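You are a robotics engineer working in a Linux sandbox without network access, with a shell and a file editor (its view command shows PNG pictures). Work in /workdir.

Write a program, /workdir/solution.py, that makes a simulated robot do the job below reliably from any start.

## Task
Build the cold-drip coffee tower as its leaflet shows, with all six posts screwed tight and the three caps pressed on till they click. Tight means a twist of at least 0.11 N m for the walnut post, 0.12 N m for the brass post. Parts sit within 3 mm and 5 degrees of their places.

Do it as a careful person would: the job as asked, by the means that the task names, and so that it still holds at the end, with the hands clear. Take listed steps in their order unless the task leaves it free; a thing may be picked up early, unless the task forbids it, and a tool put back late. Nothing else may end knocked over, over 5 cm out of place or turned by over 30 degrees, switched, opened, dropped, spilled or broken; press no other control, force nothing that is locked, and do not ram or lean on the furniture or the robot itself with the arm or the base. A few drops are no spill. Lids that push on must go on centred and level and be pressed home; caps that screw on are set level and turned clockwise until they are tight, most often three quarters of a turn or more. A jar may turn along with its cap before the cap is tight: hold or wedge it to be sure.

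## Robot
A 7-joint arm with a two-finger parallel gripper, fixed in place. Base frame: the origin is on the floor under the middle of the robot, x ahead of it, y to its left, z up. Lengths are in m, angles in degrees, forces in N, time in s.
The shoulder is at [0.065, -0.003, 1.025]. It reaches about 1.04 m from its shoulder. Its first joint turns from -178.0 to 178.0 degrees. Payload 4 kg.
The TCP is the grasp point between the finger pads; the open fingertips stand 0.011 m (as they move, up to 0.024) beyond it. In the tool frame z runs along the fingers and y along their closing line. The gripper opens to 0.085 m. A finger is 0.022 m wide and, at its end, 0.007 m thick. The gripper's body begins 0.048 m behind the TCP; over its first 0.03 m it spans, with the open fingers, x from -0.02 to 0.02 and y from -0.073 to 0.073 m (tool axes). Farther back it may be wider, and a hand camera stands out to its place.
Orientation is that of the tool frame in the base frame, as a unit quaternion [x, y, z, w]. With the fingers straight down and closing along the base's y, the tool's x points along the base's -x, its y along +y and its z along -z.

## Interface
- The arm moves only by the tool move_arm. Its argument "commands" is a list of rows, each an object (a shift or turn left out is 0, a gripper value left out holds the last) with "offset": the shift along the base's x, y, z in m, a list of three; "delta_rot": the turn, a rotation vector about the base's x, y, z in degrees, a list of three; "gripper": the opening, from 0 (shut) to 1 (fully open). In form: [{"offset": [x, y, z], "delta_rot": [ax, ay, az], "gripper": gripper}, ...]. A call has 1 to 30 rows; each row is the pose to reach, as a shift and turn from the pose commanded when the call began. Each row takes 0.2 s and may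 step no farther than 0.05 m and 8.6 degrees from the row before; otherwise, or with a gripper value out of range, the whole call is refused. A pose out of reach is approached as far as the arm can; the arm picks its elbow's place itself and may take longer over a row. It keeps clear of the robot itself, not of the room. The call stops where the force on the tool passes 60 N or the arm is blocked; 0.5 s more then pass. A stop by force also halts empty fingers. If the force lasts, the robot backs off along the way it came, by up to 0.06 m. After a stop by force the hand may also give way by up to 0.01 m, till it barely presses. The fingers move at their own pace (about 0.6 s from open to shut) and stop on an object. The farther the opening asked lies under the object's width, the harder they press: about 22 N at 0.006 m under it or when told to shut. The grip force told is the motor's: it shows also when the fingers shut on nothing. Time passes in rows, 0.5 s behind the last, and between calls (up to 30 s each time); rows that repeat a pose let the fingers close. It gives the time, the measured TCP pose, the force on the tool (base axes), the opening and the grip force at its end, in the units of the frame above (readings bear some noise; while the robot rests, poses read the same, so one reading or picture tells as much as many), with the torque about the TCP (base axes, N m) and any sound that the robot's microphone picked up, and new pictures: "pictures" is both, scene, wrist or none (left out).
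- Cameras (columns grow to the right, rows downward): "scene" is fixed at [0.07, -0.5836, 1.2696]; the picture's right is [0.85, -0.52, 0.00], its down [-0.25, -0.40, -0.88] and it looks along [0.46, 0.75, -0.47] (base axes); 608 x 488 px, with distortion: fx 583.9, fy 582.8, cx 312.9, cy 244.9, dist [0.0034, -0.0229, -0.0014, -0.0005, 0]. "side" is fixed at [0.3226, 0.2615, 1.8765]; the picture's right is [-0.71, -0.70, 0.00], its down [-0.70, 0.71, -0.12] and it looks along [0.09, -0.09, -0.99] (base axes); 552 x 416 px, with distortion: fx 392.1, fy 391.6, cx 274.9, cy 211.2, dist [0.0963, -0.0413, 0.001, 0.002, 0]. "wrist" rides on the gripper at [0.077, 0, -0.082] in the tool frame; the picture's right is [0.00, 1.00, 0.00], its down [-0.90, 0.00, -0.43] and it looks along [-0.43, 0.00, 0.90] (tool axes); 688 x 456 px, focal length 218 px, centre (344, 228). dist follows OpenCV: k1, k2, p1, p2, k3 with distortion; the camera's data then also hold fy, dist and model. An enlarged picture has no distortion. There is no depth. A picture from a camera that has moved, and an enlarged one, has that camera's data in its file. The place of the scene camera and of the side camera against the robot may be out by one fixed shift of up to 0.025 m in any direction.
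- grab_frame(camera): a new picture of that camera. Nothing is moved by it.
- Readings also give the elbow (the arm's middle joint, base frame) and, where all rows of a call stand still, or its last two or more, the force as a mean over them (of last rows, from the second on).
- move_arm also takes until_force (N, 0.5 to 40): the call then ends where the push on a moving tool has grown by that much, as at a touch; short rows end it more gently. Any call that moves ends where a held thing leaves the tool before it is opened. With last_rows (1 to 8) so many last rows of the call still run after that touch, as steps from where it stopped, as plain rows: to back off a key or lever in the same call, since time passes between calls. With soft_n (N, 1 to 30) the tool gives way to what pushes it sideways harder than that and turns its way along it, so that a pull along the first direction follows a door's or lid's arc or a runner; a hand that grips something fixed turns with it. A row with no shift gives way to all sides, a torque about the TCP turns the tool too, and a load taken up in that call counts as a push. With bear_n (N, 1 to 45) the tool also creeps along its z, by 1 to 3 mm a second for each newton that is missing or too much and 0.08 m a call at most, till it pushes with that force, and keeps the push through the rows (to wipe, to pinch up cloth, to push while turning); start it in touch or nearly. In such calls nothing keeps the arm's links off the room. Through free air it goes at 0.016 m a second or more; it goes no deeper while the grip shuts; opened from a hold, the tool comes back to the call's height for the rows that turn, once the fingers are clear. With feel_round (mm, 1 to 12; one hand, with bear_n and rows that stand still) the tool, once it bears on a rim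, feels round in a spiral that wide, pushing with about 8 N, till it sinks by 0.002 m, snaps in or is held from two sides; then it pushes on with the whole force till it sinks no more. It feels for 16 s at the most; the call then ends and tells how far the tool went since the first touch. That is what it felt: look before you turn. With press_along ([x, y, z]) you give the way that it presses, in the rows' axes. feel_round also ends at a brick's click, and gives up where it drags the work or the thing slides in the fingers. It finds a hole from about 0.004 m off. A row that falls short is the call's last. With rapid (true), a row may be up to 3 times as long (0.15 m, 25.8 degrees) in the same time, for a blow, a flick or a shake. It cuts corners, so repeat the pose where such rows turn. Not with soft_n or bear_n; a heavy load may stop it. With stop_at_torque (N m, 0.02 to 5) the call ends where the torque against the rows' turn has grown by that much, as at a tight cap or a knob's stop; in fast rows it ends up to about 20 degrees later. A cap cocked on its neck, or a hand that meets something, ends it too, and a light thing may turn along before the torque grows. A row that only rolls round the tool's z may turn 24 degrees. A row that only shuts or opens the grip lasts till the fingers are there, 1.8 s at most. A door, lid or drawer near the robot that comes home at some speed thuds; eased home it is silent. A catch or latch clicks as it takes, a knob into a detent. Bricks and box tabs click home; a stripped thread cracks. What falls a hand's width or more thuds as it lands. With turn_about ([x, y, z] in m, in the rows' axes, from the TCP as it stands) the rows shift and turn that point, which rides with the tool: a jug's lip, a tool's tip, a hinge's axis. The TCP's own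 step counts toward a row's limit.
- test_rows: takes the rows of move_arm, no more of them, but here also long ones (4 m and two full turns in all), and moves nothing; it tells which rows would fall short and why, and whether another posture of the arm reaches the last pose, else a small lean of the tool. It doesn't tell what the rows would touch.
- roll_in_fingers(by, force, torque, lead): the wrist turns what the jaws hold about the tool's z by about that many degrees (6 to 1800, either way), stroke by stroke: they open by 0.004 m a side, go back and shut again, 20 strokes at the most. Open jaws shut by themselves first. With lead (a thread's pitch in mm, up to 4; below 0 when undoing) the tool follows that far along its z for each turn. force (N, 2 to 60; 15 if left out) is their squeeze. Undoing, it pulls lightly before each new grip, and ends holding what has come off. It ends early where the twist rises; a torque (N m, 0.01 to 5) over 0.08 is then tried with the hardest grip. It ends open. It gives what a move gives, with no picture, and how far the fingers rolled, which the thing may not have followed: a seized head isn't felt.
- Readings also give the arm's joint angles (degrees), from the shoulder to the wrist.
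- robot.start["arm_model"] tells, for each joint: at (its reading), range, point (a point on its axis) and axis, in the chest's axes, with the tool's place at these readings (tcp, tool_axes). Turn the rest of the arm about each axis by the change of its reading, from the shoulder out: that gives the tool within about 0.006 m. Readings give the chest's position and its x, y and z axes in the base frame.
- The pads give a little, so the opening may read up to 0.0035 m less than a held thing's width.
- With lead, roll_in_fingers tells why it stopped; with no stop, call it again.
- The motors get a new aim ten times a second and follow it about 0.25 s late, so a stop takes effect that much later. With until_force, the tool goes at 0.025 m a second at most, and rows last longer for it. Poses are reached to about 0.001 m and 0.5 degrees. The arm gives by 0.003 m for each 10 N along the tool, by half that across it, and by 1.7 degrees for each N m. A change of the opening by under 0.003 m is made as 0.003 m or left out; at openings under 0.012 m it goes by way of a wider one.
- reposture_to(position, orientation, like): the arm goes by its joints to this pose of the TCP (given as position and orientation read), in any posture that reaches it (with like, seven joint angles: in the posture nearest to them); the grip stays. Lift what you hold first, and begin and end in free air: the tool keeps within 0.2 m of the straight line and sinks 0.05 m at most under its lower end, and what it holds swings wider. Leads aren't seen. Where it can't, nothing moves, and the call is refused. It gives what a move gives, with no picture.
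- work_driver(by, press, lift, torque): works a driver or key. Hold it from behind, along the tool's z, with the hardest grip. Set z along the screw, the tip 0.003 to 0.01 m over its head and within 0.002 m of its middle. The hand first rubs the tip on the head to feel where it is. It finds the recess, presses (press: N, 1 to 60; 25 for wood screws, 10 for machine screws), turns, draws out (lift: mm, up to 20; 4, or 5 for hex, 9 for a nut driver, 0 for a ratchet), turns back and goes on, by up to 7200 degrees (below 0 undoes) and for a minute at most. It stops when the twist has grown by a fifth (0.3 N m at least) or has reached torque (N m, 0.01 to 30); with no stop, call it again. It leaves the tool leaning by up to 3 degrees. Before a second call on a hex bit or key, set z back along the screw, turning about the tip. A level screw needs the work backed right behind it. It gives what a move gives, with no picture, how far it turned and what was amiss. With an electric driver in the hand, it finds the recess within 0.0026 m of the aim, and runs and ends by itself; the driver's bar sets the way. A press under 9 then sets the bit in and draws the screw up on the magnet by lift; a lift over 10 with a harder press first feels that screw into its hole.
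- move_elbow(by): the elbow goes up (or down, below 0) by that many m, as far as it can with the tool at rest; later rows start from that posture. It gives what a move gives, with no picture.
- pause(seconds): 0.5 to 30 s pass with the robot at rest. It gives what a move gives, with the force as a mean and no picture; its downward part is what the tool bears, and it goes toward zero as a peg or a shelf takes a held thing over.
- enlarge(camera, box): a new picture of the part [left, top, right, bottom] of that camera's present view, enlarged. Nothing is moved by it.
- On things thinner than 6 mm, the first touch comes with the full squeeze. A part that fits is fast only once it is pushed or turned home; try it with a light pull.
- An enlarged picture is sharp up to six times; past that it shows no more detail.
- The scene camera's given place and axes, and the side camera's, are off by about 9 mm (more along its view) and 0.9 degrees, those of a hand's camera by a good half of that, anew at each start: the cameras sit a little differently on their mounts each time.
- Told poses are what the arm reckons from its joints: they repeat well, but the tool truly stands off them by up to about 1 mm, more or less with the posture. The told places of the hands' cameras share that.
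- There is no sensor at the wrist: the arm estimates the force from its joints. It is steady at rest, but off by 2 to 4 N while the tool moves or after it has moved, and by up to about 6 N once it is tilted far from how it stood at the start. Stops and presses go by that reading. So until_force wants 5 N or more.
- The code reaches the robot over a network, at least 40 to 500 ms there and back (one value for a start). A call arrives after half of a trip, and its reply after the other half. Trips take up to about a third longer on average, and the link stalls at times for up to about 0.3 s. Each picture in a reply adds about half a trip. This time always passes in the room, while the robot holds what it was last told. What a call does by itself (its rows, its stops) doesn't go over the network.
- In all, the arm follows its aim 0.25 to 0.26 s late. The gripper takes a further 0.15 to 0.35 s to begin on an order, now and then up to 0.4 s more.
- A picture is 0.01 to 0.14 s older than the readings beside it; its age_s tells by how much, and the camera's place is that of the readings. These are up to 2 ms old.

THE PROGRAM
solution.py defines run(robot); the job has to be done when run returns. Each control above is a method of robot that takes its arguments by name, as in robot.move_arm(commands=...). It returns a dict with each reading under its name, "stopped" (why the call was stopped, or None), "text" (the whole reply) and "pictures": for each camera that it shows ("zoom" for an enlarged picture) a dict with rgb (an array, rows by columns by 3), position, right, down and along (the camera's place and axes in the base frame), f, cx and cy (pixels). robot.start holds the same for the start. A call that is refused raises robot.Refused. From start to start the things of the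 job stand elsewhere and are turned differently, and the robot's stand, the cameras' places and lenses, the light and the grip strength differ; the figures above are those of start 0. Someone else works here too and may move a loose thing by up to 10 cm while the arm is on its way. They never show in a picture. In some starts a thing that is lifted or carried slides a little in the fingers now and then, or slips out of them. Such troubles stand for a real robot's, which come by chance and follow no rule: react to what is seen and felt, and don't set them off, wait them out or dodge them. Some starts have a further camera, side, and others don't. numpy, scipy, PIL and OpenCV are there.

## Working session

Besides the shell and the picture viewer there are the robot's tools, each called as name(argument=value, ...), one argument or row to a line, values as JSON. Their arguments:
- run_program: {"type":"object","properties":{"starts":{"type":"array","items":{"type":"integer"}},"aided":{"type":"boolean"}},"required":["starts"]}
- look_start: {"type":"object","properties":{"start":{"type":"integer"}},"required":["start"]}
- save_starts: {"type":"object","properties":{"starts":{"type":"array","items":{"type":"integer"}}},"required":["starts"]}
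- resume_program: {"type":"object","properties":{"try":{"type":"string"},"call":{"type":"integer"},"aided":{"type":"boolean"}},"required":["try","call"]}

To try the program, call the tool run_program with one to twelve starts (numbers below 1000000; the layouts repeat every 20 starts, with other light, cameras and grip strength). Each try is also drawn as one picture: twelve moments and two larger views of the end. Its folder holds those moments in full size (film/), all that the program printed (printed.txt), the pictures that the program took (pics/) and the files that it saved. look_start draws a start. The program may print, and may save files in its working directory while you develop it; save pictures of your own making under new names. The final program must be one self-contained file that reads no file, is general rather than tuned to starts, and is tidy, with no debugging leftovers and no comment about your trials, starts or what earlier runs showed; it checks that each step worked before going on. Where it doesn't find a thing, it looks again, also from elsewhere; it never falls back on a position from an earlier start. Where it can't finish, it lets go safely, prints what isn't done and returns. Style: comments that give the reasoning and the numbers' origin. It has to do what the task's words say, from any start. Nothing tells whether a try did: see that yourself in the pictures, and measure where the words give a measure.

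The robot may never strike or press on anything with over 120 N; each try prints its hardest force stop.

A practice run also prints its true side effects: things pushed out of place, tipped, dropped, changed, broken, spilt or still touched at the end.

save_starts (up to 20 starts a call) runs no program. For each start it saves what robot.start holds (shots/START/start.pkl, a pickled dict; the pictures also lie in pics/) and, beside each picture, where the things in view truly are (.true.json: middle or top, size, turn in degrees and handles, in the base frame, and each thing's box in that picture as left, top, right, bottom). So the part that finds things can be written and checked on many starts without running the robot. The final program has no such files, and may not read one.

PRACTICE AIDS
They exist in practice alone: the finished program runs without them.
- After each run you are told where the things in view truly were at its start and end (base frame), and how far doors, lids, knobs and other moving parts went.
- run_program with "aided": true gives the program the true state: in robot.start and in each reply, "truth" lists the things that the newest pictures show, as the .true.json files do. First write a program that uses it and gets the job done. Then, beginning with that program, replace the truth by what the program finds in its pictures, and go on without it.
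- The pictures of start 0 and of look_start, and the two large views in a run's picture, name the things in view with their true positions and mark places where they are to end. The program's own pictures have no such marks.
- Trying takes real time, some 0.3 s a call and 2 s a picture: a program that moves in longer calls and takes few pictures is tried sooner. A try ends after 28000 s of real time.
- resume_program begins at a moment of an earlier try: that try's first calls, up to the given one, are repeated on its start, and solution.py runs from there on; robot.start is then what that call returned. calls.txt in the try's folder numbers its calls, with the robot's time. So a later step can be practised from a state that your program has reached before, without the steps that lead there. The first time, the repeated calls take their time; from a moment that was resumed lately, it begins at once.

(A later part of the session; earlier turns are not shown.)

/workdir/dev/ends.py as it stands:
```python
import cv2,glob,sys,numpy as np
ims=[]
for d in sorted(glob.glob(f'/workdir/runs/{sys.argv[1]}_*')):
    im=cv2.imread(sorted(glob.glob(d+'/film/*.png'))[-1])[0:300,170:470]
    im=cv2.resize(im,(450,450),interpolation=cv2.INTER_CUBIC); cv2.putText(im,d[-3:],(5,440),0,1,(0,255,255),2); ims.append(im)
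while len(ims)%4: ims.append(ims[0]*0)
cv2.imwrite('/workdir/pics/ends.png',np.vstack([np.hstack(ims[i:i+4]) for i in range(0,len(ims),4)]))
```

```bash
cd /workdir && export OMP_NUM_THREADS=1 OPENBLAS_NUM_THREADS=1 && python dev/ends.py 020 && cat src/d_arm.py && ls runs | tail -30
```

```text
# ---------------------------------------------------------------------------- the arm

# From the robot's arm model: the shoulder, the lengths from shoulder to elbow, wrist and TCP, and
# the reach to the wrist with the elbow still bent by 20 degrees.
SHOULDER = np.array([0.06, 0.0, 1.025])
UPPER_ARM, FOREARM, HAND = 0.4208, 0.3143, 0.3095
REACH = 0.724
FULL_OPENING = 0.085


class Dropped(Trouble):
    """The held thing has left the fingers."""


def fingertip(opening):
    """How far the fingertips stand beyond the TCP: they swing on links of 57 mm."""
    return 0.011 + 0.057 * (np.sqrt(1 - ((opening / 2 - 0.0051) / 0.057) ** 2) - 0.755)


def forearm_axes(wrist):
    """The forearm's axes with the elbow up; z points to the wrist and y is level."""
    way = wrist - SHOULDER
    span = np.clip(norm(way), 0.2, UPPER_ARM + FOREARM)
    droop = np.arccos(np.clip((span ** 2 + FOREARM ** 2 - UPPER_ARM ** 2) / (2 * span * FOREARM), -1, 1))
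    from_upright = np.degrees(np.arctan2(norm(way[:2]), way[2]) + droop)
    return turn(UP * heading_of(way)) @ turn([0, from_upright, 0])


class Pose:
    """A pose of the tool."""

    def __init__(self, tcp, axes):
        self.tcp, self.axes = np.array(tcp, float), np.array(axes)

    @classmethod
    def pointing(cls, tcp, heading, lean=0):
        """Fingers down with the camera towards the heading; they lean that way by `lean`."""
        return cls(tcp, turn(UP * heading) @ turn([0, -lean, 0]) @ np.diag([1, -1, -1]))

    @classmethod
    def of_posture(cls, posture):
        bend = Rotation.from_euler("ZYZ", posture[3:] + [0, 0, 180], degrees=True).as_matrix()
        axes = forearm_axes(posture[:3]) @ bend
        return cls(posture[:3] + HAND * axes[:, 2], axes)

    @property
    def way(self):
        return self.axes[:, 2]

    @property
    def wrist(self):
        return self.tcp - HAND * self.way

    def posture(self):
        """The wrist's place and its three joint angles, each 0 in the middle of its range."""
        m = forearm_axes(self.wrist).T @ self.axes
        angles = np.arctan2([m[1, 2], norm(m[:2, 2]), -m[2, 1]], [m[0, 2], m[2, 2], m[2, 0]])
        return np.r_[self.wrist, np.degrees(angles)]

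    def reachable(self):
        """The wrist's joints end at 178, 120 and 175 degrees, and a margin is kept.  The arm is
        singular with the wrist straight or over the shoulder."""
        if norm(self.wrist - SHOULDER) > REACH or norm((self.wrist - SHOULDER) * FLAT) < 0.27:
            return False
        swivel, bend, roll = self.posture()[3:]
        return abs(swivel) < 110 and 20 < bend < 113 and abs(roll) < 155

    def within_reach(self):
        """The pose, leaning outwards as little as it takes to be reached."""
        pose, side = self, np.cross(unit((self.tcp - SHOULDER) * FLAT), UP)
        for lean in range(1, 60):
            if norm(pose.wrist - SHOULDER) <= REACH and pose.posture()[4] < 113:
                break
            pose = Pose(self.tcp, turn(side * lean) @ self.axes)
        return pose

    def shifted(self, shift):
        return Pose(self.tcp + shift, self.axes)

    def turned(self, rotation, about):
        return Pose(about + turn(rotation) @ (self.tcp - about), turn(rotation) @ self.axes)

    def local(self, points):
        return (points - self.tcp) @ self.axes

    def holding(self, thing):
        """The thing in the tool's frame."""
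        return Thing(thing.shape, self.local(thing.foot), self.axes.T @ thing.axes)

    def carrying(self, held):
        """A thing, given in the tool's frame, in the room."""
        return Thing(held.shape, self.tcp + self.axes @ held.foot, self.axes @ held.axes)

    @classmethod
    def putting(cls, held, goal):
        """The pose that brings a thing, given in the tool's frame, to the goal."""
        axes = goal.axes @ held.axes.T
        return cls(goal.foot - axes @ held.foot, axes)


@functools.cache
def hand_boxes(opening):
    """Middles and half sizes of boxes that hold the hand, the fingers' four first.  They were
    measured in pictures of the hand, in mm along the tool's axes."""
    h, t = opening / 2 / MM, fingertip(opening) / MM
    finger = [(-11, 11, h, h + 6.5, t - 38, t), (-8, 8, h, h + 13.5, t - 42, t - 6),
              (-20, 20, h, h + 31, t - 62, t - 38), (-17, 17, h + 10, h / 2 + 52, -68, t - 58)]
    boxes = [box for x0, x1, y0, y1, z0, z1 in finger
             for box in ((x0, x1, y0, y1, z0, z1), (x0, x1, -y1, -y0, z0, z1))]
    boxes += [(-20, 20, -30, 30, -62, -50), (-20, 20, -69, 69, -102, -62),      # palm, knuckles
              (-56, 38, -22, 22, -150, -83), (-30, 30, -38, 38, -150, -100),    # body
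              (38, 80, -45, 45, -185, -130), (58, 100, -24, 24, -130, -78)]     # cameras
    boxes = np.reshape(boxes, (-1, 3, 2)) * MM
    return boxes.mean(2), np.diff(boxes)[..., 0] / 2


class Hand:
    """The hand at a pose, as something that hides things and must not touch them."""

    def __init__(self, pose, opening):
        self.pose = pose
        self.middles, self.halves = hand_boxes(round(opening, 3))

    def hides(self, points, eye):
        start = self.pose.local(points)[:, None]
        ray = self.pose.local(eye) - start + 1e-9
        middles, halves = self.middles[:10], self.halves[:10]       # the rest is behind the camera
        ends = (middles - start) / ray + np.abs(halves / ray) * np.reshape([-1, 1], (2, 1, 1, 1))
        return (np.maximum(ends[0].max(-1), 0) < np.minimum(ends[1].min(-1), 1)).any(1)

    def gaps(self, points, floor):
        """How far the fingers are from the points, and the rest of the arm from them and the floor."""
        q = self.pose.local(points)
        q = q[(np.abs(q - [0.02, 0, -0.07]) < [0.11, 0.1, 0.14]).all(1)]
        boxes = norm(np.maximum(np.abs(q[:, None] - self.middles) - self.halves, 0)).min(0, initial=0.03)
        lowest = self.pose.tcp[2] + self.middles @ self.pose.axes[2] - self.halves @ np.abs(self.pose.axes[2])
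        gaps = list(np.minimum(boxes, lowest - floor)[4:])
        wrist = self.pose.wrist         # the links before and behind it are rods of 48 mm radius
        for end in (self.pose.tcp - 0.15 * self.pose.way, wrist - FOREARM * forearm_axes(wrist)[:, 2]):
            q = points[points[:, 2] > min(end[2], wrist[2]) - 0.08] - wrist
            q = q - np.clip(q @ (end - wrist) / norm(end - wrist) ** 2, 0, 1)[:, None] * (end - wrist)
            gaps.append(min(norm(q).min(initial=1), min(end[2], wrist[2]) - floor) - 0.048)
        return boxes[:4].min(), min(gaps)


def straight(start, end, step=0.04):
    """Poses along a straight line, within a row's limits of 50 mm and 8.6 degrees."""
    rotation = turn_of(end.axes @ start.axes.T)
    count = int(max(norm(end.tcp - start.tcp) / step, norm(rotation) / 8.3)) + 1
    return [Pose(start.tcp + (end.tcp - start.tcp) * share, turn(rotation * share) @ start.axes)
            for share in np.arange(1, count + 1) / count]


def sweep(first, last):
    """Poses between two postures.  All are within reach and range if the two ends are."""
    for count in itertools.count(int(np.abs(last - first)[3:].max() / 10) + 1):
        poses = [Pose.of_posture(posture) for posture in np.linspace(first, last, count + 1)]
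        if all(norm(b.tcp - a.tcp) < 0.033 and norm(turn_of(b.axes @ a.axes.T)) < 8.2
               for a, b in zip(poses, poses[1:])):
            return poses[1:]


def column(pose, height):
    """Poses from one pose straight up to a height, leaning outwards where the reach ends."""
    rise = max(0, height - pose.tcp[2])
    steps = np.linspace(0, rise, int(np.ceil(rise / 0.03)) + 1)
    return [pose.shifted(UP * step).within_reach() for step in steps]


class Arm:
    """The robot's controls, with the pose that was last commanded, from which all rows count."""

    def __init__(self, robot):
        self.robot, self.state = robot, robot.start
        self.aim, self.readings, self.snaps = self.pose, 1, 0
        self.wide = robot.start["pictures"]["wrist"]
        self.lens = self.pose.local(self.wide["position"])
        self.lens_axes = np.array([self.wide[k] for k in ("right", "down", "along")]) @ self.pose.axes

    @property
    def pose(self):
        return Pose(self.state["position"], Rotation.from_quat(self.state["orientation"]).as_matrix())

    @property
    def opening(self):
        return self.state["width"]

    def call(self, control, **arguments):
        """Use a control; the result tells why it stopped, if it did."""
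        try:
            self.state = getattr(self.robot, control)(**arguments)
        except self.robot.Refused as refusal:
            raise Trouble(f"{control} was refused: {refusal}") from None
        stopped = self.state["stopped"]
        self.snaps += "snap" in str(self.state.get("heard"))
        if stopped or control != "move_arm" or "bear_n" in arguments:
            self.aim, self.readings = self.pose, 0
        if stopped and "left the tool" in stopped:
            raise Dropped("the part slipped out of the fingers")
        return stopped

    def follow(self, poses, opening=None, **options):
        """Go through the poses; the result tells why the arm stopped short, if it did."""
        for first in range(0, len(poses), 30):
            batch = poses[first:first + 30]
            rows = [{"offset": (pose.tcp - self.aim.tcp).tolist(),
                     "delta_rot": turn_of(pose.axes @ self.aim.axes.T).tolist()} for pose in batch]
            if opening is not None:
                rows[0]["gripper"] = float(np.clip(opening / FULL_OPENING, 0, 1))
            self.aim = batch[-1]
            stopped = self.call("move_arm", commands=rows, **options)
            if stopped:
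                return stopped
            if not options and norm(self.pose.tcp - self.aim.tcp) > 8 * MM:     # a free move ends within 1 mm
                self.aim, self.readings = self.pose, 0
                raise Trouble("the arm fell short of its aim")
        return None

    def glide(self, poses, opening=None):
        """Go through poses in free air.  The arm comes to rest up to 0.5 mm off its command, by
        chance, so the mean of the misses since the last stop tells the command itself."""
        rows = [row for start, end in zip([self.aim] + poses, poses) for row in straight(start, end)]
        stopped = self.follow(rows, opening)
        if stopped:
            raise Trouble(f"the arm was stopped on its way: {stopped}")
        miss, twist = self.pose.tcp - self.aim.tcp, turn_of(self.pose.axes @ self.aim.axes.T)
        self.readings = 1 if norm(miss) > 3 * MM else min(self.readings + 1, 6)
        self.aim = Pose(self.aim.tcp + miss / self.readings, turn(twist / self.readings) @ self.aim.axes)

    def grip(self, opening):
        self.follow([self.aim], opening)

    def touch(self, poses, force):
        """Go through the poses, but only till something pushes back; tells whether it did."""
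        if self.follow(straight(self.aim, poses[0]) + poses[1:], until_force=force):
            return True
        # The arm gives by up to 1 mm for each newton, so it may be held back without a stop.
        held_back = norm(self.pose.tcp - self.aim.tcp) > 3 * MM
        if held_back:
            self.follow([self.pose])
        return held_back

    def posture(self, pose):
        """The posture of a pose near the present one; the last joint's reading settles the roll."""
        posture = pose.posture()
        roll = -self.state["joint angles"][6]
        posture[5] = roll + wrap(posture[5] - roll)
        return posture

    def reposture(self, pose):
        """Go to a pose by the joints, with the elbow up."""
        wrist, (swivel, bend, roll) = pose.wrist, pose.posture()[3:]
        elbow = wrist - FOREARM * forearm_axes(wrist)[:, 2]
        joints = [heading_of(wrist - SHOULDER), angle_between(UP, elbow - SHOULDER), 0,
                  angle_between(elbow - SHOULDER, wrist - elbow), -swivel, bend, -roll]
        if self.call("reposture_to", position=pose.tcp.tolist(), like=[float(j) for j in joints],
                     orientation=Rotation.from_matrix(pose.axes).as_quat().tolist()):
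            raise Trouble("the arm was stopped while it changed its posture")

    def raise_elbow(self):
        """Turning the tool swings the elbow out sideways; the plans count on it being up."""
        for _ in range(4):
            side = np.cross(unit((self.pose.wrist - SHOULDER) * FLAT), UP)
            if abs((self.state["elbow"] - SHOULDER) @ side) > 0.06:
                self.call("move_elbow", by=0.2)

    def picture(self, box, camera):
        reply = self.robot.enlarge(camera="wrist", box=[int(edge) for edge in box])
        return View(reply["pictures"]["zoom"], camera, Hand(self.pose, self.opening))

    def close_up(self, points, camera):
        """A picture enlarged as far as it still holds the points, six times at most."""
        q = (self.pose.local(points) - self.lens) @ self.lens_axes.T
        size = np.array(self.wide["rgb"].shape[1::-1])
        pixels = [self.wide["cx"], self.wide["cy"]] + self.wide["f"] * q[:, :2] / np.maximum(q[:, 2:], 0.02)
        low, high = np.clip([pixels.min(0), pixels.max(0)], 0, size)
        half = size / 2 * np.clip(((high - low + 24) / size).max(), 1 / 6, 1)
        centre = np.clip((low + high) / 2, half, size - half)
        return self.picture(np.r_[centre - half, centre + half], camera)

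016_start118
016_start119
017_start100
017_start117
017_start118
017_start119
018_start100
018_start103
018_start117
018_start118
019_start120
019_start121
019_start122
019_start123
019_start126
019_start128
019_start131
019_start132
019_start135
019_start136
019_start137
019_start138
020_start124
020_start125
020_start127
020_start129
020_start130
020_start133
020_start134
020_start139
```

```bash
cd /workdir && cat src/e_plan.py
```

```text
# ---------------------------------------------------------------------------- planning

TABLE = 0.75                # nominal; the true height is measured
TRAY, RAILS = 8 * MM, 8 * MM    # the trays' thickness, and the shelves' supports on them
CLEAR, SLIDE = 16 * MM, 10 * MM     # kept on the way all round, and further under a part, which may slide
STOREY = 25 * MM            # the steps in which a way climbs
GRID = 4 * MM               # the spacing of the spots that are searched
HOVER = 25 * MM             # the clearance at which a way ends
PAD_HALF_WIDTH, PAD_LENGTH = 11 * MM, 38 * MM


class Grip:
    """How a part is held, in mm: its width there, the stretch of its axis where the pads can bear,
    how far over its foot they must stay to build it in, and how far off its axis they close."""

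    def __init__(self, width, band, low, offset=0):
        self.width, self.band, self.low = width * MM, np.arange(*band) * MM, low * MM
        self.opening = self.width + 14 * MM
        self.offset = offset * MM * level(60)           # midway between two of a shelf's holes


# Tall parts are held high enough for the hand to pass over the studs of the posts around them.
# A shelf is wider than the hand opens, so one finger goes into its big hole.
GRIPS = {BEAKER: Grip(58, (0, 70), 38), LID: Grip(58, (7, 17), 8),
         WALNUT_POST: Grip(23.4, (0, 108), 78), SHELF: Grip(53.2, (0, 10), -5, 50.2),
         CUP: Grip(49.8, (29, 70), 44), SCREEN: Grip(11.8, (4, 82), 68),
         BRASS_POST: Grip(17.3, (0, 105), 76), CAP: Grip(19, (0, 14), 3),
         JAR: Grip(55.8, (44, 95), 66), JAR_LID: Grip(16, (18, 31), 19)}


class Seat:
    """A place for a part, at an offset from the thing that takes it.  The part goes in by `entry`,
    but stops `rest` short of home till it is screwed or pressed."""

    def __init__(self, shape, on, offset=(0, 0, 0), entry=0.0, rest=0.0):
        self.shape, self.on, self.offset, self.entry, self.rest = shape, on, np.array(offset), entry, rest
        self.on_table = on.shape is shape

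    @property
    def goal(self):
        return Thing(self.shape, self.on.world(self.offset), self.on.axes)

    def holds(self, thing):
        """Whether the thing sits here, by the task's measure of 3 mm and 5 degrees."""
        miss = thing.middle - self.goal.middle
        miss[2] -= np.clip(miss[2], 0, self.rest)
        return thing.shape is self.shape and norm(miss) < 3 * MM and thing.tilt < 5


def rolls(thing):
    """The turns about its own axis that leave a thing as it is and the fingers closing about level."""
    if thing.shape.trio:
        return [0, 120, 240]
    if 30 < thing.tilt < 150:
        return [heading_of(thing.axes[2]) + roll for roll in (0, 180, 20, 200, -20, 160)]
    return range(0, 360, 15)


def hold(shape, heading, lean, height, depth, floors):
    """A part in the tool's frame, and how many mm of it the pads bear on.

    The pads cross the axis at `height`, `depth` from their tips, unless they must back away from
    one of the floors; these are given as (upward direction, level) in the part's frame."""
    grip, tip = GRIPS[shape], fingertip(GRIPS[shape].width)
    pose = Pose.pointing(grip.offset + UP * height, heading, lean)
    pose = pose.shifted((depth - tip) * pose.way)
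    for up, floor in floors * 2:
        x, y, z = up @ pose.axes
        lowest = up @ pose.tcp + z * tip - abs(x) * PAD_HALF_WIDTH - abs(y) * grip.opening / 2
        pose = pose.shifted(pose.axes @ [x, 0, z] / (x * x + z * z) * max(0, floor - lowest))
    x, _, z = pose.local(grip.offset + grip.band[:, None] * UP).T
    bearing = (np.abs(x) < PAD_HALF_WIDTH) & (z < tip) & (z > tip - PAD_LENGTH)
    return pose.holding(Thing(shape, np.zeros(3))), bearing.sum()


def backed(pose, held):
    """The pose drawn back along the fingers till their tips are clear of the part."""
    depth = fingertip(GRIPS[held.shape].opening) - held.skin()[:, 2].min()
    return pose.shifted(-pose.way * max(depth + HOVER, 0.045))


def lean_cost(pose):
    """A leaning hand feels forces less truly and needs more room; 20 degrees count as 1."""
    return (angle_between(pose.way, -UP) / 20) ** 2


class Room:
    """What is known of the table and the things on it, and the ways among them."""

    def __init__(self):
        self.table, self.board, self.loose, self.tower = TABLE, np.zeros((0, 3)), [], Tower()
        self.edges = (0.3, -0.4, 0.8)       # of the table; till they are measured, of what is in view
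        self.misses = []            # the poses of grasps that failed

    def things(self):
        return self.loose + self.tower.parts

    def obstacles(self, but=None):
        return np.concatenate([self.board] + [thing.skin() for thing in self.things() if thing is not but])

    def spots(self):
        """Where a part may rest: within reach on the table, a tray or its rails, or on the tower."""
        grid = np.stack(np.meshgrid(np.arange(0.3, 0.95, GRID), np.arange(-0.4, 0.8, GRID), 0), -1)
        grid = grid[(norm(grid - SHOULDER * FLAT) < 0.92) & (self.inset(grid) > -0.02)]
        layers = [grid + UP * (self.table + height) for height in (0, TRAY, TRAY + RAILS)]
        for part in self.tower.parts:
            if part.shape in (BASE, SHELF):
                over = norm(grid - part.foot * FLAT) < part.shape.radius
                layers.append(grid[over] + UP * (part.foot[2] + part.shape.profile[-2, 1]))
        return np.concatenate(layers)

    def supports(self, thing):
        """The spots under a thing's middle, those nearest to its lowest point first."""
        spots = self.spots()
        heights = {self.table, *spots[norm((spots - thing.middle) * FLAT) < 4 * MM, 2]}
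        return [thing.middle * FLAT + UP * z for z in sorted(heights, key=lambda z: abs(z - thing.bottom))]

    def changes(self, views, shape):
        """Where the middle of a fallen part may be: near something that could bear it, and such
        that most views show something new and of its paints there."""
        grid = self.spots()
        grid = grid[grid[:, 2] == self.table]
        bearers, reach, places = KDTree(self.obstacles()), shape.size / 2, []
        paints = set(shape.paints) - {None}
        maps = [view.change_map() * np.max([view.paint_map(paint) for paint in paints], 0) for view in views]
        if shape.trio:      # a shelf's middle is a hole
            maps = [cv2.dilate(image.astype("f4"), np.ones((51, 51))) for image in maps]
        for height in np.arange(min(shape.radius, shape.height / 2), 0.36, 6 * MM):
            layer, votes, seen = grid + UP * height, 0, 0
            for view, image in zip(views, maps):
                values, inside = view.read(image, layer)
                votes, seen = votes + (values > 0.25) * inside, seen + inside
            layer = layer[(votes >= 2) & (votes >= 0.55 * seen)]
            gaps = bearers.query(layer, distance_upper_bound=reach)[0]
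            places.append(layer[(gaps > 3 * MM) & ((gaps < reach) | (height < min(reach, 0.04) + TRAY))])
        places = np.concatenate(places)
        # What is new may be the tower itself, in front of the place.
        votes = sum((view.read(image, places)[0] > 0.25) & view.sees(places, self.things())
                    for view, image in zip(views, maps))
        return places[votes >= 3]

    def gap(self, pose, opening, points, held=None):
        """How near the arm, and what it holds, come to the points or the trays."""
        gap = min(Hand(pose, opening).gaps(points, self.table + TRAY))
        if held:
            thing = pose.carrying(held)
            near = points[norm(points - thing.middle) < thing.shape.size / 2 + CLEAR + SLIDE]
            gap = min(gap, thing.distance(np.r_[near, near + SLIDE * UP]).min(initial=1),
                      thing.bottom - SLIDE - self.table - TRAY)
        return gap

    def climb(self, track, opening, held, points):
        """A way along the track that rises and sinks once, just as far as it must, or None.  An empty
        hand keeps to one height."""
        lowest = min(track[0].tcp[2], track[-1].tcp[2])

        @functools.cache
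        def at(index, storey):
            return track[index].shifted(UP * (lowest + storey * STOREY - track[index].tcp[2])).within_reach()

        @functools.cache
        def clear(index, storey):
            pose = at(index, storey)
            return (self.gap(pose, opening, points, held) > CLEAR
                    and (pose.reachable() or pose.tcp[2] > track[index].tcp[2] - MM))

        storeys = np.zeros(len(track), int)
        ends = storeys[[0, -1]] = [np.ceil((track[i].tcp[2] - lowest) / STOREY - 0.1) for i in (0, -1)]
        while True:
            if lowest + storeys.max() * STOREY >= self.table + 0.6:     # nearly twice the tower's height
                return None
            storeys = np.minimum(np.maximum.accumulate(storeys), np.maximum.accumulate(storeys[::-1])[::-1])
            storeys[:] = storeys if held else storeys.max()
            legs = np.maximum(storeys[1:], storeys[:-1])
            arrive, leave = np.r_[storeys[0], legs], np.r_[legs, storeys[-1]]
            blocked = [i for i, top in enumerate(np.maximum(arrive, leave))
                       if not all(clear(i, storey) for storey in range(storeys[i], top + 1))]
            if not blocked:
                break
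            storeys[blocked] += 1
        arrive[0], leave[-1] = ends
        way = []
        for i, (first, last) in enumerate(zip(arrive, leave)):
            stair = [at(i, round(storey)) for storey in np.linspace(first, last, abs(last - first) + 1)]
            if len(stair) > 2 or i in (0, len(track) - 1):      # the arm lags a row, so it waits at corners
                stair = stair[:1] * bool(i) + stair + stair[-1:]
            way += stair
        return way[:-1] + track[-1:]

    def route(self, start, end, opening, held, posture):
        """A clear way.  A part is carried low, round things rather than over them, as anyone
        carries what could slip."""
        points, line, ways = self.obstacles(), [start] + sweep(posture, end.posture()), []
        bulge = np.sin(np.linspace(0, np.pi, len(line)))[:, None] * np.cross((end.tcp - start.tcp) * FLAT, UP)
        for share in (0, 0.15, -0.15, 0.3, -0.3) if held else (0,):
            track = [pose.shifted(share * shift) for pose, shift in zip(line, bulge)]
            if all(pose.within_reach().reachable() for pose in track[1:-1]) or not share:
                ways.append(self.climb(track, opening, held, points))
        if not any(ways):
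            raise Trouble("there is no clear way for the arm")
        return min(filter(None, ways), key=lambda way: held and sum(
            norm(b.tcp - a.tcp) * self.peril(b.carrying(held)) for a, b in zip(way, way[1:])))

    def peril(self, part):
        """How bad it would be to lose a part here: the higher the worse, and worst within the 15 cm
        from the table's edge that it might bounce or roll."""
        return 0.05 + part.bottom - self.table + 3 * np.clip(0.15 - self.inset(part.middle), 0, 0.2)

    def column_gaps(self, poses, opening, points):
        """The least gaps of the fingers and of the rest at the poses, and on upwards from the last."""
        top = points[:, 2].max(where=norm((points - poses[-1].tcp) * FLAT) < 0.2, initial=0) + HOVER
        least = np.ones(2)
        for pose in poses + column(poses[-1], top)[1:]:
            least = np.minimum(least, Hand(pose, opening).gaps(points, self.table + TRAY))
            if least.min() < MM:
                break
        return least

    def way_out(self, thing):
        """The shifts that bring a loose thing to where it can go straight up.  One that has fallen
        against the tower must first come out from under its shelves."""
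        away = (thing.middle - self.tower.middle) * FLAT
        ways, points = [[15 * MM * UP]], self.obstacles(but=thing)
        if norm(away) > SHELF.radius + thing.shape.size / 2:
            return ways[0]
        for rise, side, length in itertools.product((6, 30), (0, 25, -25, 50, -50), range(20, 141, 20)):
            out = level(heading_of(away) + side)
            ways.append([(rise * UP + step * out) * MM for step in range(0, length + 1, 10)])
        points = points[norm((points - thing.middle) * FLAT) < 0.14 + thing.shape.size / 2]
        tree, usual = KDTree(points), min(thing.distance(points).min(), 4 * MM)

        @functools.cache
        def squeeze(*shift):
            near = points[tree.query_ball_point(thing.middle + shift, thing.shape.size / 2 + 4 * MM)]
            return usual - thing.shifted(shift).distance(near).min(initial=usual)

        def cost(way):          # a millimetre too near to something weighs as much as 5 cm of detour
            shifts = way + [way[-1] + UP * up for up in np.arange(0, 0.3, 0.012)]
            return max(squeeze(*shift) for shift in shifts) / MM + norm(way[-1]) / 0.05

        return min(ways, key=cost)

    def station_cost(self, pose, held, shifts, points):
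        """What speaks against gripping or letting go at a pose.  The empty hand comes and goes
        along its fingers, the part by the shifts."""
        back, full = backed(pose, held), [pose.shifted(shift) for shift in shifts]
        if not (lean_cost(pose) < 10 and pose.reachable() and full[-1].reachable()
                and back.within_reach().reachable()):
            return np.inf
        empty = [pose] + [step.within_reach() for step in straight(pose, back, 0.025)]
        opening = GRIPS[held.shape].opening
        fingers, rest = self.column_gaps(empty, opening, np.r_[points, pose.carrying(held).skin()])
        if min(fingers, rest) > MM:
            fingers, rest = np.minimum((fingers, rest), self.column_gaps(full, opening, points))
        if fingers < 1.5 * MM or rest < 4 * MM:         # the fingers' place is known best
            return np.inf
        swivel, _, roll = pose.posture()[3:]            # each term is 1 where it begins to be awkward
        return (lean_cost(pose) + (swivel / 90) ** 2 + (roll / 120) ** 2
                + (4 * MM / fingers) ** 2 + (10 * MM / rest) ** 2)

    def placing(self, held, seat, points):
        """The cost and the roll of the best way to put a held part into a seat."""
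        goal, shifts = seat.goal, [UP * (seat.entry + 5 * MM)]
        return min((self.station_cost(Pose.putting(held, goal.rolled(roll)), held, shifts, points), roll)
                   for roll in rolls(goal))

    def picks(self, thing, seat):
        """The ways to take a thing so that it can stand as the seat has it, the plainest first:
        each is a cost so far, the thing's roll and the thing in the tool's frame."""
        shape, grip, goal = thing.shape, GRIPS[thing.shape], seat.goal
        floor = thing.bottom + 2 * MM           # for the fingertips; they may dip between the rails
        if shape is SHELF and thing.bottom > self.table + TRAY + RAILS / 2:
            floor -= RAILS
        middle, length = grip.band.mean(), np.ptp(grip.band)
        places, goal_floor = [(grip.low, 12 * MM)], grip.low
        if seat.on_table:
            # Held by its middle, a part that is turned over does not swing in the fingers.  Where it
            # is hemmed in, a grip nearer to an end or to the fingertips has to do.
            heights = middle + length * np.array([0, 0.2, -0.2, 0.38, -0.38] if length > 0.03 else [0])
            places = list(itertools.product(heights, (12 * MM, 7 * MM, 3 * MM)))
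            goal_floor = goal.bottom - goal.foot[2] + MM
        ways = {}
        for lean, heading in itertools.product(range(-156, 157, 6), (-30, 150) if shape.trio else (0,)):
            # At both ends the fingers must point downwards, within 63 degrees.
            way = Pose.pointing(np.zeros(3), heading, lean).way
            goal_ups = [up for roll in rolls(goal)[:2] if (up := goal.rolled(roll).axes[2]) @ way < -0.45]
            for roll in rolls(thing) if goal_ups else []:
                up = thing.rolled(roll).axes[2]
                floors = [(up, floor - thing.foot[2]), (goal_ups[0], goal_floor)]
                for height, depth in places if up @ way < -0.45 else []:
                    held, bearing = hold(shape, heading, lean, height, depth, floors)
                    if bearing >= 4:
                        shaky = ((height - middle) / 0.02) ** 2 + 0.012 / depth if seat.on_table else 0
                        key = (lean, heading, roll, *np.round(held.foot / 0.002))
                        ways.setdefault(key, (15 / bearing + shaky, roll, held))
        return sorted(ways.values(),
                      key=lambda way: way[0] + lean_cost(Pose.putting(way[2], thing.rolled(way[1]))))

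    def plan(self, thing, seats):
        """How to bring a thing to the first of the seats that can be served, or None.

        The result is the thing's roll, the thing in the tool's frame, the seat and the roll there."""
        others = self.obstacles(but=thing)
        picks, way_out = self.picks(thing, seats[0]) if seats else [], self.way_out(thing)

        @functools.cache
        def picking(index):
            _, roll, held = picks[index]
            pose, width = Pose.putting(held, thing.rolled(roll)), GRIPS[thing.shape].width
            fingers, rest = Hand(pose, width + 3 * MM).gaps(thing.skin(), 0)
            # Closed, the hand must not bear on the wrong place or on another thing.
            if fingers < 0.3 * MM or rest < 2 * MM or min(Hand(pose, width).gaps(others, 0)) < 1.5 * MM:
                return np.inf
            missed = sum(norm(miss.tcp - pose.tcp) < 0.03 and abs(miss.axes[:, 1] @ pose.axes[:, 1]) > 0.8
                         and angle_between(miss.way, pose.way) < 25 for miss in self.misses)
            return self.station_cost(pose, held, way_out, others) + 20 * missed

        for seat in seats:
            least, best, placings = np.inf, None, {}
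            for index, (cost, roll, held) in enumerate(picks):
                if cost + lean_cost(Pose.putting(held, thing.rolled(roll))) > least:
                    break
                if cost + picking(index) < least:
                    key = tuple(np.round(np.r_[held.foot / MM, held.axes.ravel() * 50]))
                    if key not in placings:
                        placings[key] = self.placing(held, seat, others)
                    total = cost + picking(index) + placings[key][0]
                    if total < least:
                        least, best = total, (roll, held, seat, placings[key][1])
            if best:
                return best
        return None

    def viewpoints(self, thing, lens):
        """Poses from which the camera sees a thing closely: two, from sides well apart, if it can."""
        points, others = self.obstacles(), [other for other in self.things() if other is not thing]
        outward, single = heading_of(thing.middle - SHOULDER), []
        for rise in np.arange(0.05, 0.4, 0.06) + thing.shape.size / 2:
            options = []
            for spin in (60, -60, 30, -30, 90, -90, 0, 130, -130):
                pose = Pose.pointing(thing.middle + UP * rise, outward + spin).within_reach()
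                eye = pose.tcp + pose.axes @ lens
                if (pose.reachable() and self.column_gaps([pose], FULL_OPENING, points).min() > 10 * MM
                        and not any(other.hides(thing.middle[None], eye)[0] for other in others)):
                    options.append((pose, eye))
            for (one, eye1), (two, eye2) in itertools.combinations(options, 2):
                if norm(eye1 - eye2) > 0.1:
                    return [one, two]
            single = single or [pose for pose, _ in options[:1]]
        return single

    def mosaic(self, views, height, image):
        """A grid of spots at a height over the table, and the mean of what the views show there;
        0 where fewer than two of them show the spot."""
        grid = np.stack(np.meshgrid(np.arange(0.2, 1.1, GRID), np.arange(-0.5, 0.9, GRID), 0), -1)[:, :, 0]
        grid = grid + UP * (self.table + height)
        values, inside = map(np.array, zip(*(view.read(image(view), grid) for view in views)))
        seen = inside.sum(0)
        return grid, (values * inside).sum(0, float) * (seen > 1) / (seen + 0.01)

    def find_edges(self, views):
        """The table's near and side edges: its wood runs on for 25 cm or more, a stray patch does not."""
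        grid, wood = self.mosaic(views, 0, lambda view: view.paint_map("wood"))
        columns, rows = ((wood > 0.4).sum(axis) * GRID > 0.25 for axis in (0, 1))
        if not (columns.any() and rows.any()):
            raise Trouble("the table is not to be seen")
        self.edges = grid[0, columns, 0].min(), grid[rows, 0, 1].min(), grid[rows, 0, 1].max()

    def inset(self, points):
        """How far within the table's edges the points are."""
        (near, right, left), x, y = self.edges, points[..., 0], points[..., 1]
        return np.min([x - near, y - right, left - y], 0)

    def bare_spots(self, views, radius):
        """Spots of bare table or tray with so much room round them, the handiest first: far from
        things and from the table's edges, and 0.55 m from the shoulder, where the arm is nimblest."""
        grid, grey = self.mosaic(views, TRAY, lambda view: view.paint_map("grey"))
        wood = self.mosaic(views, 0, lambda view: view.paint_map("wood"))[1]
        # A pin, a rail or a rim on a tray shows as an edge at the same spot in most views.
        edges = self.mosaic(views, TRAY, lambda view: view.edge_map().max(-1))[1]
        tray = (grey > 0.25) & (grey > wood)
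        room = GRID * np.maximum(ndimage.distance_transform_edt(~tray & (edges > 0)),
                                 ndimage.distance_transform_edt(tray & (edges < 0.45)))
        spots = grid - TRAY * UP * ~tray[..., None]
        room, spots = room[::3, ::3].ravel(), spots[::3, ::3].reshape(-1, 3)
        free = KDTree(self.obstacles()[:, :2]).query(spots[:, :2])[0]
        options, chosen = [], []
        for spot, bare, gap, inset in zip(spots, room - radius, free - radius, self.inset(spots) - radius):
            if min(bare, inset) > 8 * MM and gap > 0.025:
                options.append((0.06 / gap + 0.02 / bare + 0.08 / (inset + 0.02)
                                + abs(norm((spot - SHOULDER) * FLAT) - 0.55) / 0.1, *spot))
        for _, *spot in sorted(options):
            if all(norm(other - spot) > 0.05 for other in chosen):
                chosen.append(np.array(spot))
        return chosen[:8]
```

View /workdir/pics/ends.png

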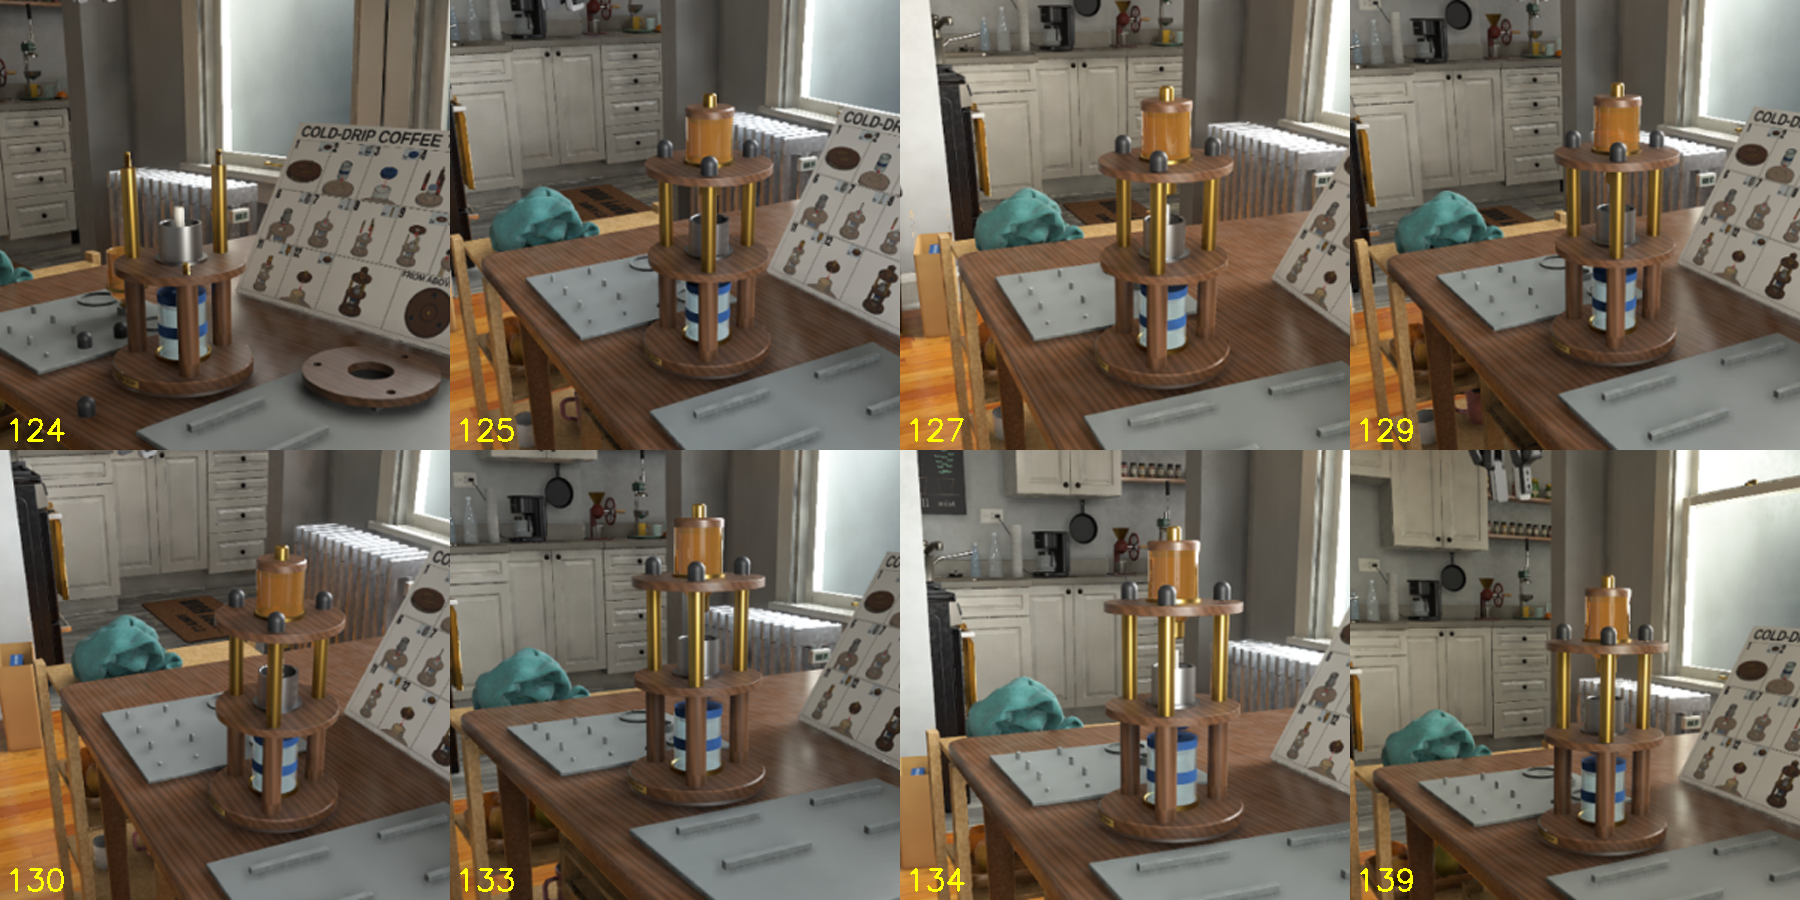

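```bash
cd /workdir && ls runs/020_start124 && cat runs/020_start124/printed.txt && sed -n 205,250p runs/020_start124/calls.txt | cut -c1-260
```

```text
calls.txt
film
film.png
pics
printed.txt
solution.py
  the part slipped out of the fingers
Step 1 of 17 is done: beaker.
Step 2 of 17 is done: beaker lid.
Step 3 of 17 is done: walnut post.
Step 4 of 17 is done: walnut post.
Step 5 of 17 is done: walnut post.
Step 6 of 17 is done: shelf.
Step 7 of 17 is done: filter cup.
Step 8 of 17 is done: drip screen.
Step 9 of 17 is done: brass post.
  the arm fell short of its aim
  the arm was stopped on its way: stopped in row 20: the force on the tool passed its limit at 61 N (the readings are from after the stop); the commanded pose is now the measured one
  the fingers are empty
  the brass post is not where it was seen
  the part slipped out of the fingers
Step 10 of 17 is done: brass post.
  no brass post is to be seen
  no brass post is to be seen
  no brass post is to be seen
  no brass post is to be seen
  no brass post is to be seen
  no brass post is to be seen
Giving up, as 6 attempts have failed.  Not done: brass post, shelf, cap, cap, cap, jar, jar lid
205 924.6 s move_arm
206 926.1 s move_arm
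207 926.5 s enlarge
208 939.8 s move_arm
209 940.2 s enlarge
210 944.5 s move_arm
211 946.0 s move_arm
212 947.7 s move_arm
213 954.7 s move_arm
214 955.2 s enlarge
215 958.1 s move_arm
216 958.5 s enlarge
217 963.5 s move_arm
218 965.0 s move_arm
219 966.8 s move_arm
220 967.2 s enlarge
221 970.2 s move_arm
222 973.9 s move_arm
223 1036.6 s roll_in_fingers
224 1071.8 s roll_in_fingers
225 1073.4 s move_arm
226 1075.2 s move_arm
227 1086.8 s move_arm
228 1087.2 s enlarge
229 1091.5 s move_arm
230 1093.2 s move_arm
231 1094.9 s move_arm
232 1101.2 s move_arm
233 1101.6 s enlarge
234 1104.3 s move_arm
235 1113.9 s move_arm
236 1120.7 s move_arm
237 1124.2 s move_arm
238 1129.0 s reposture_to
239 1130.9 s move_arm
240 1131.3 s enlarge
241 1134.2 s move_arm
242 1134.8 s enlarge
243 1138.1 s move_arm
244 1138.5 s enlarge
245 1141.9 s move_arm
246 1142.3 s enlarge
247 1145.0 s move_arm
248 1145.5 s enlarge
249 1148.8 s move_arm
250 1149.3 s enlarge
```

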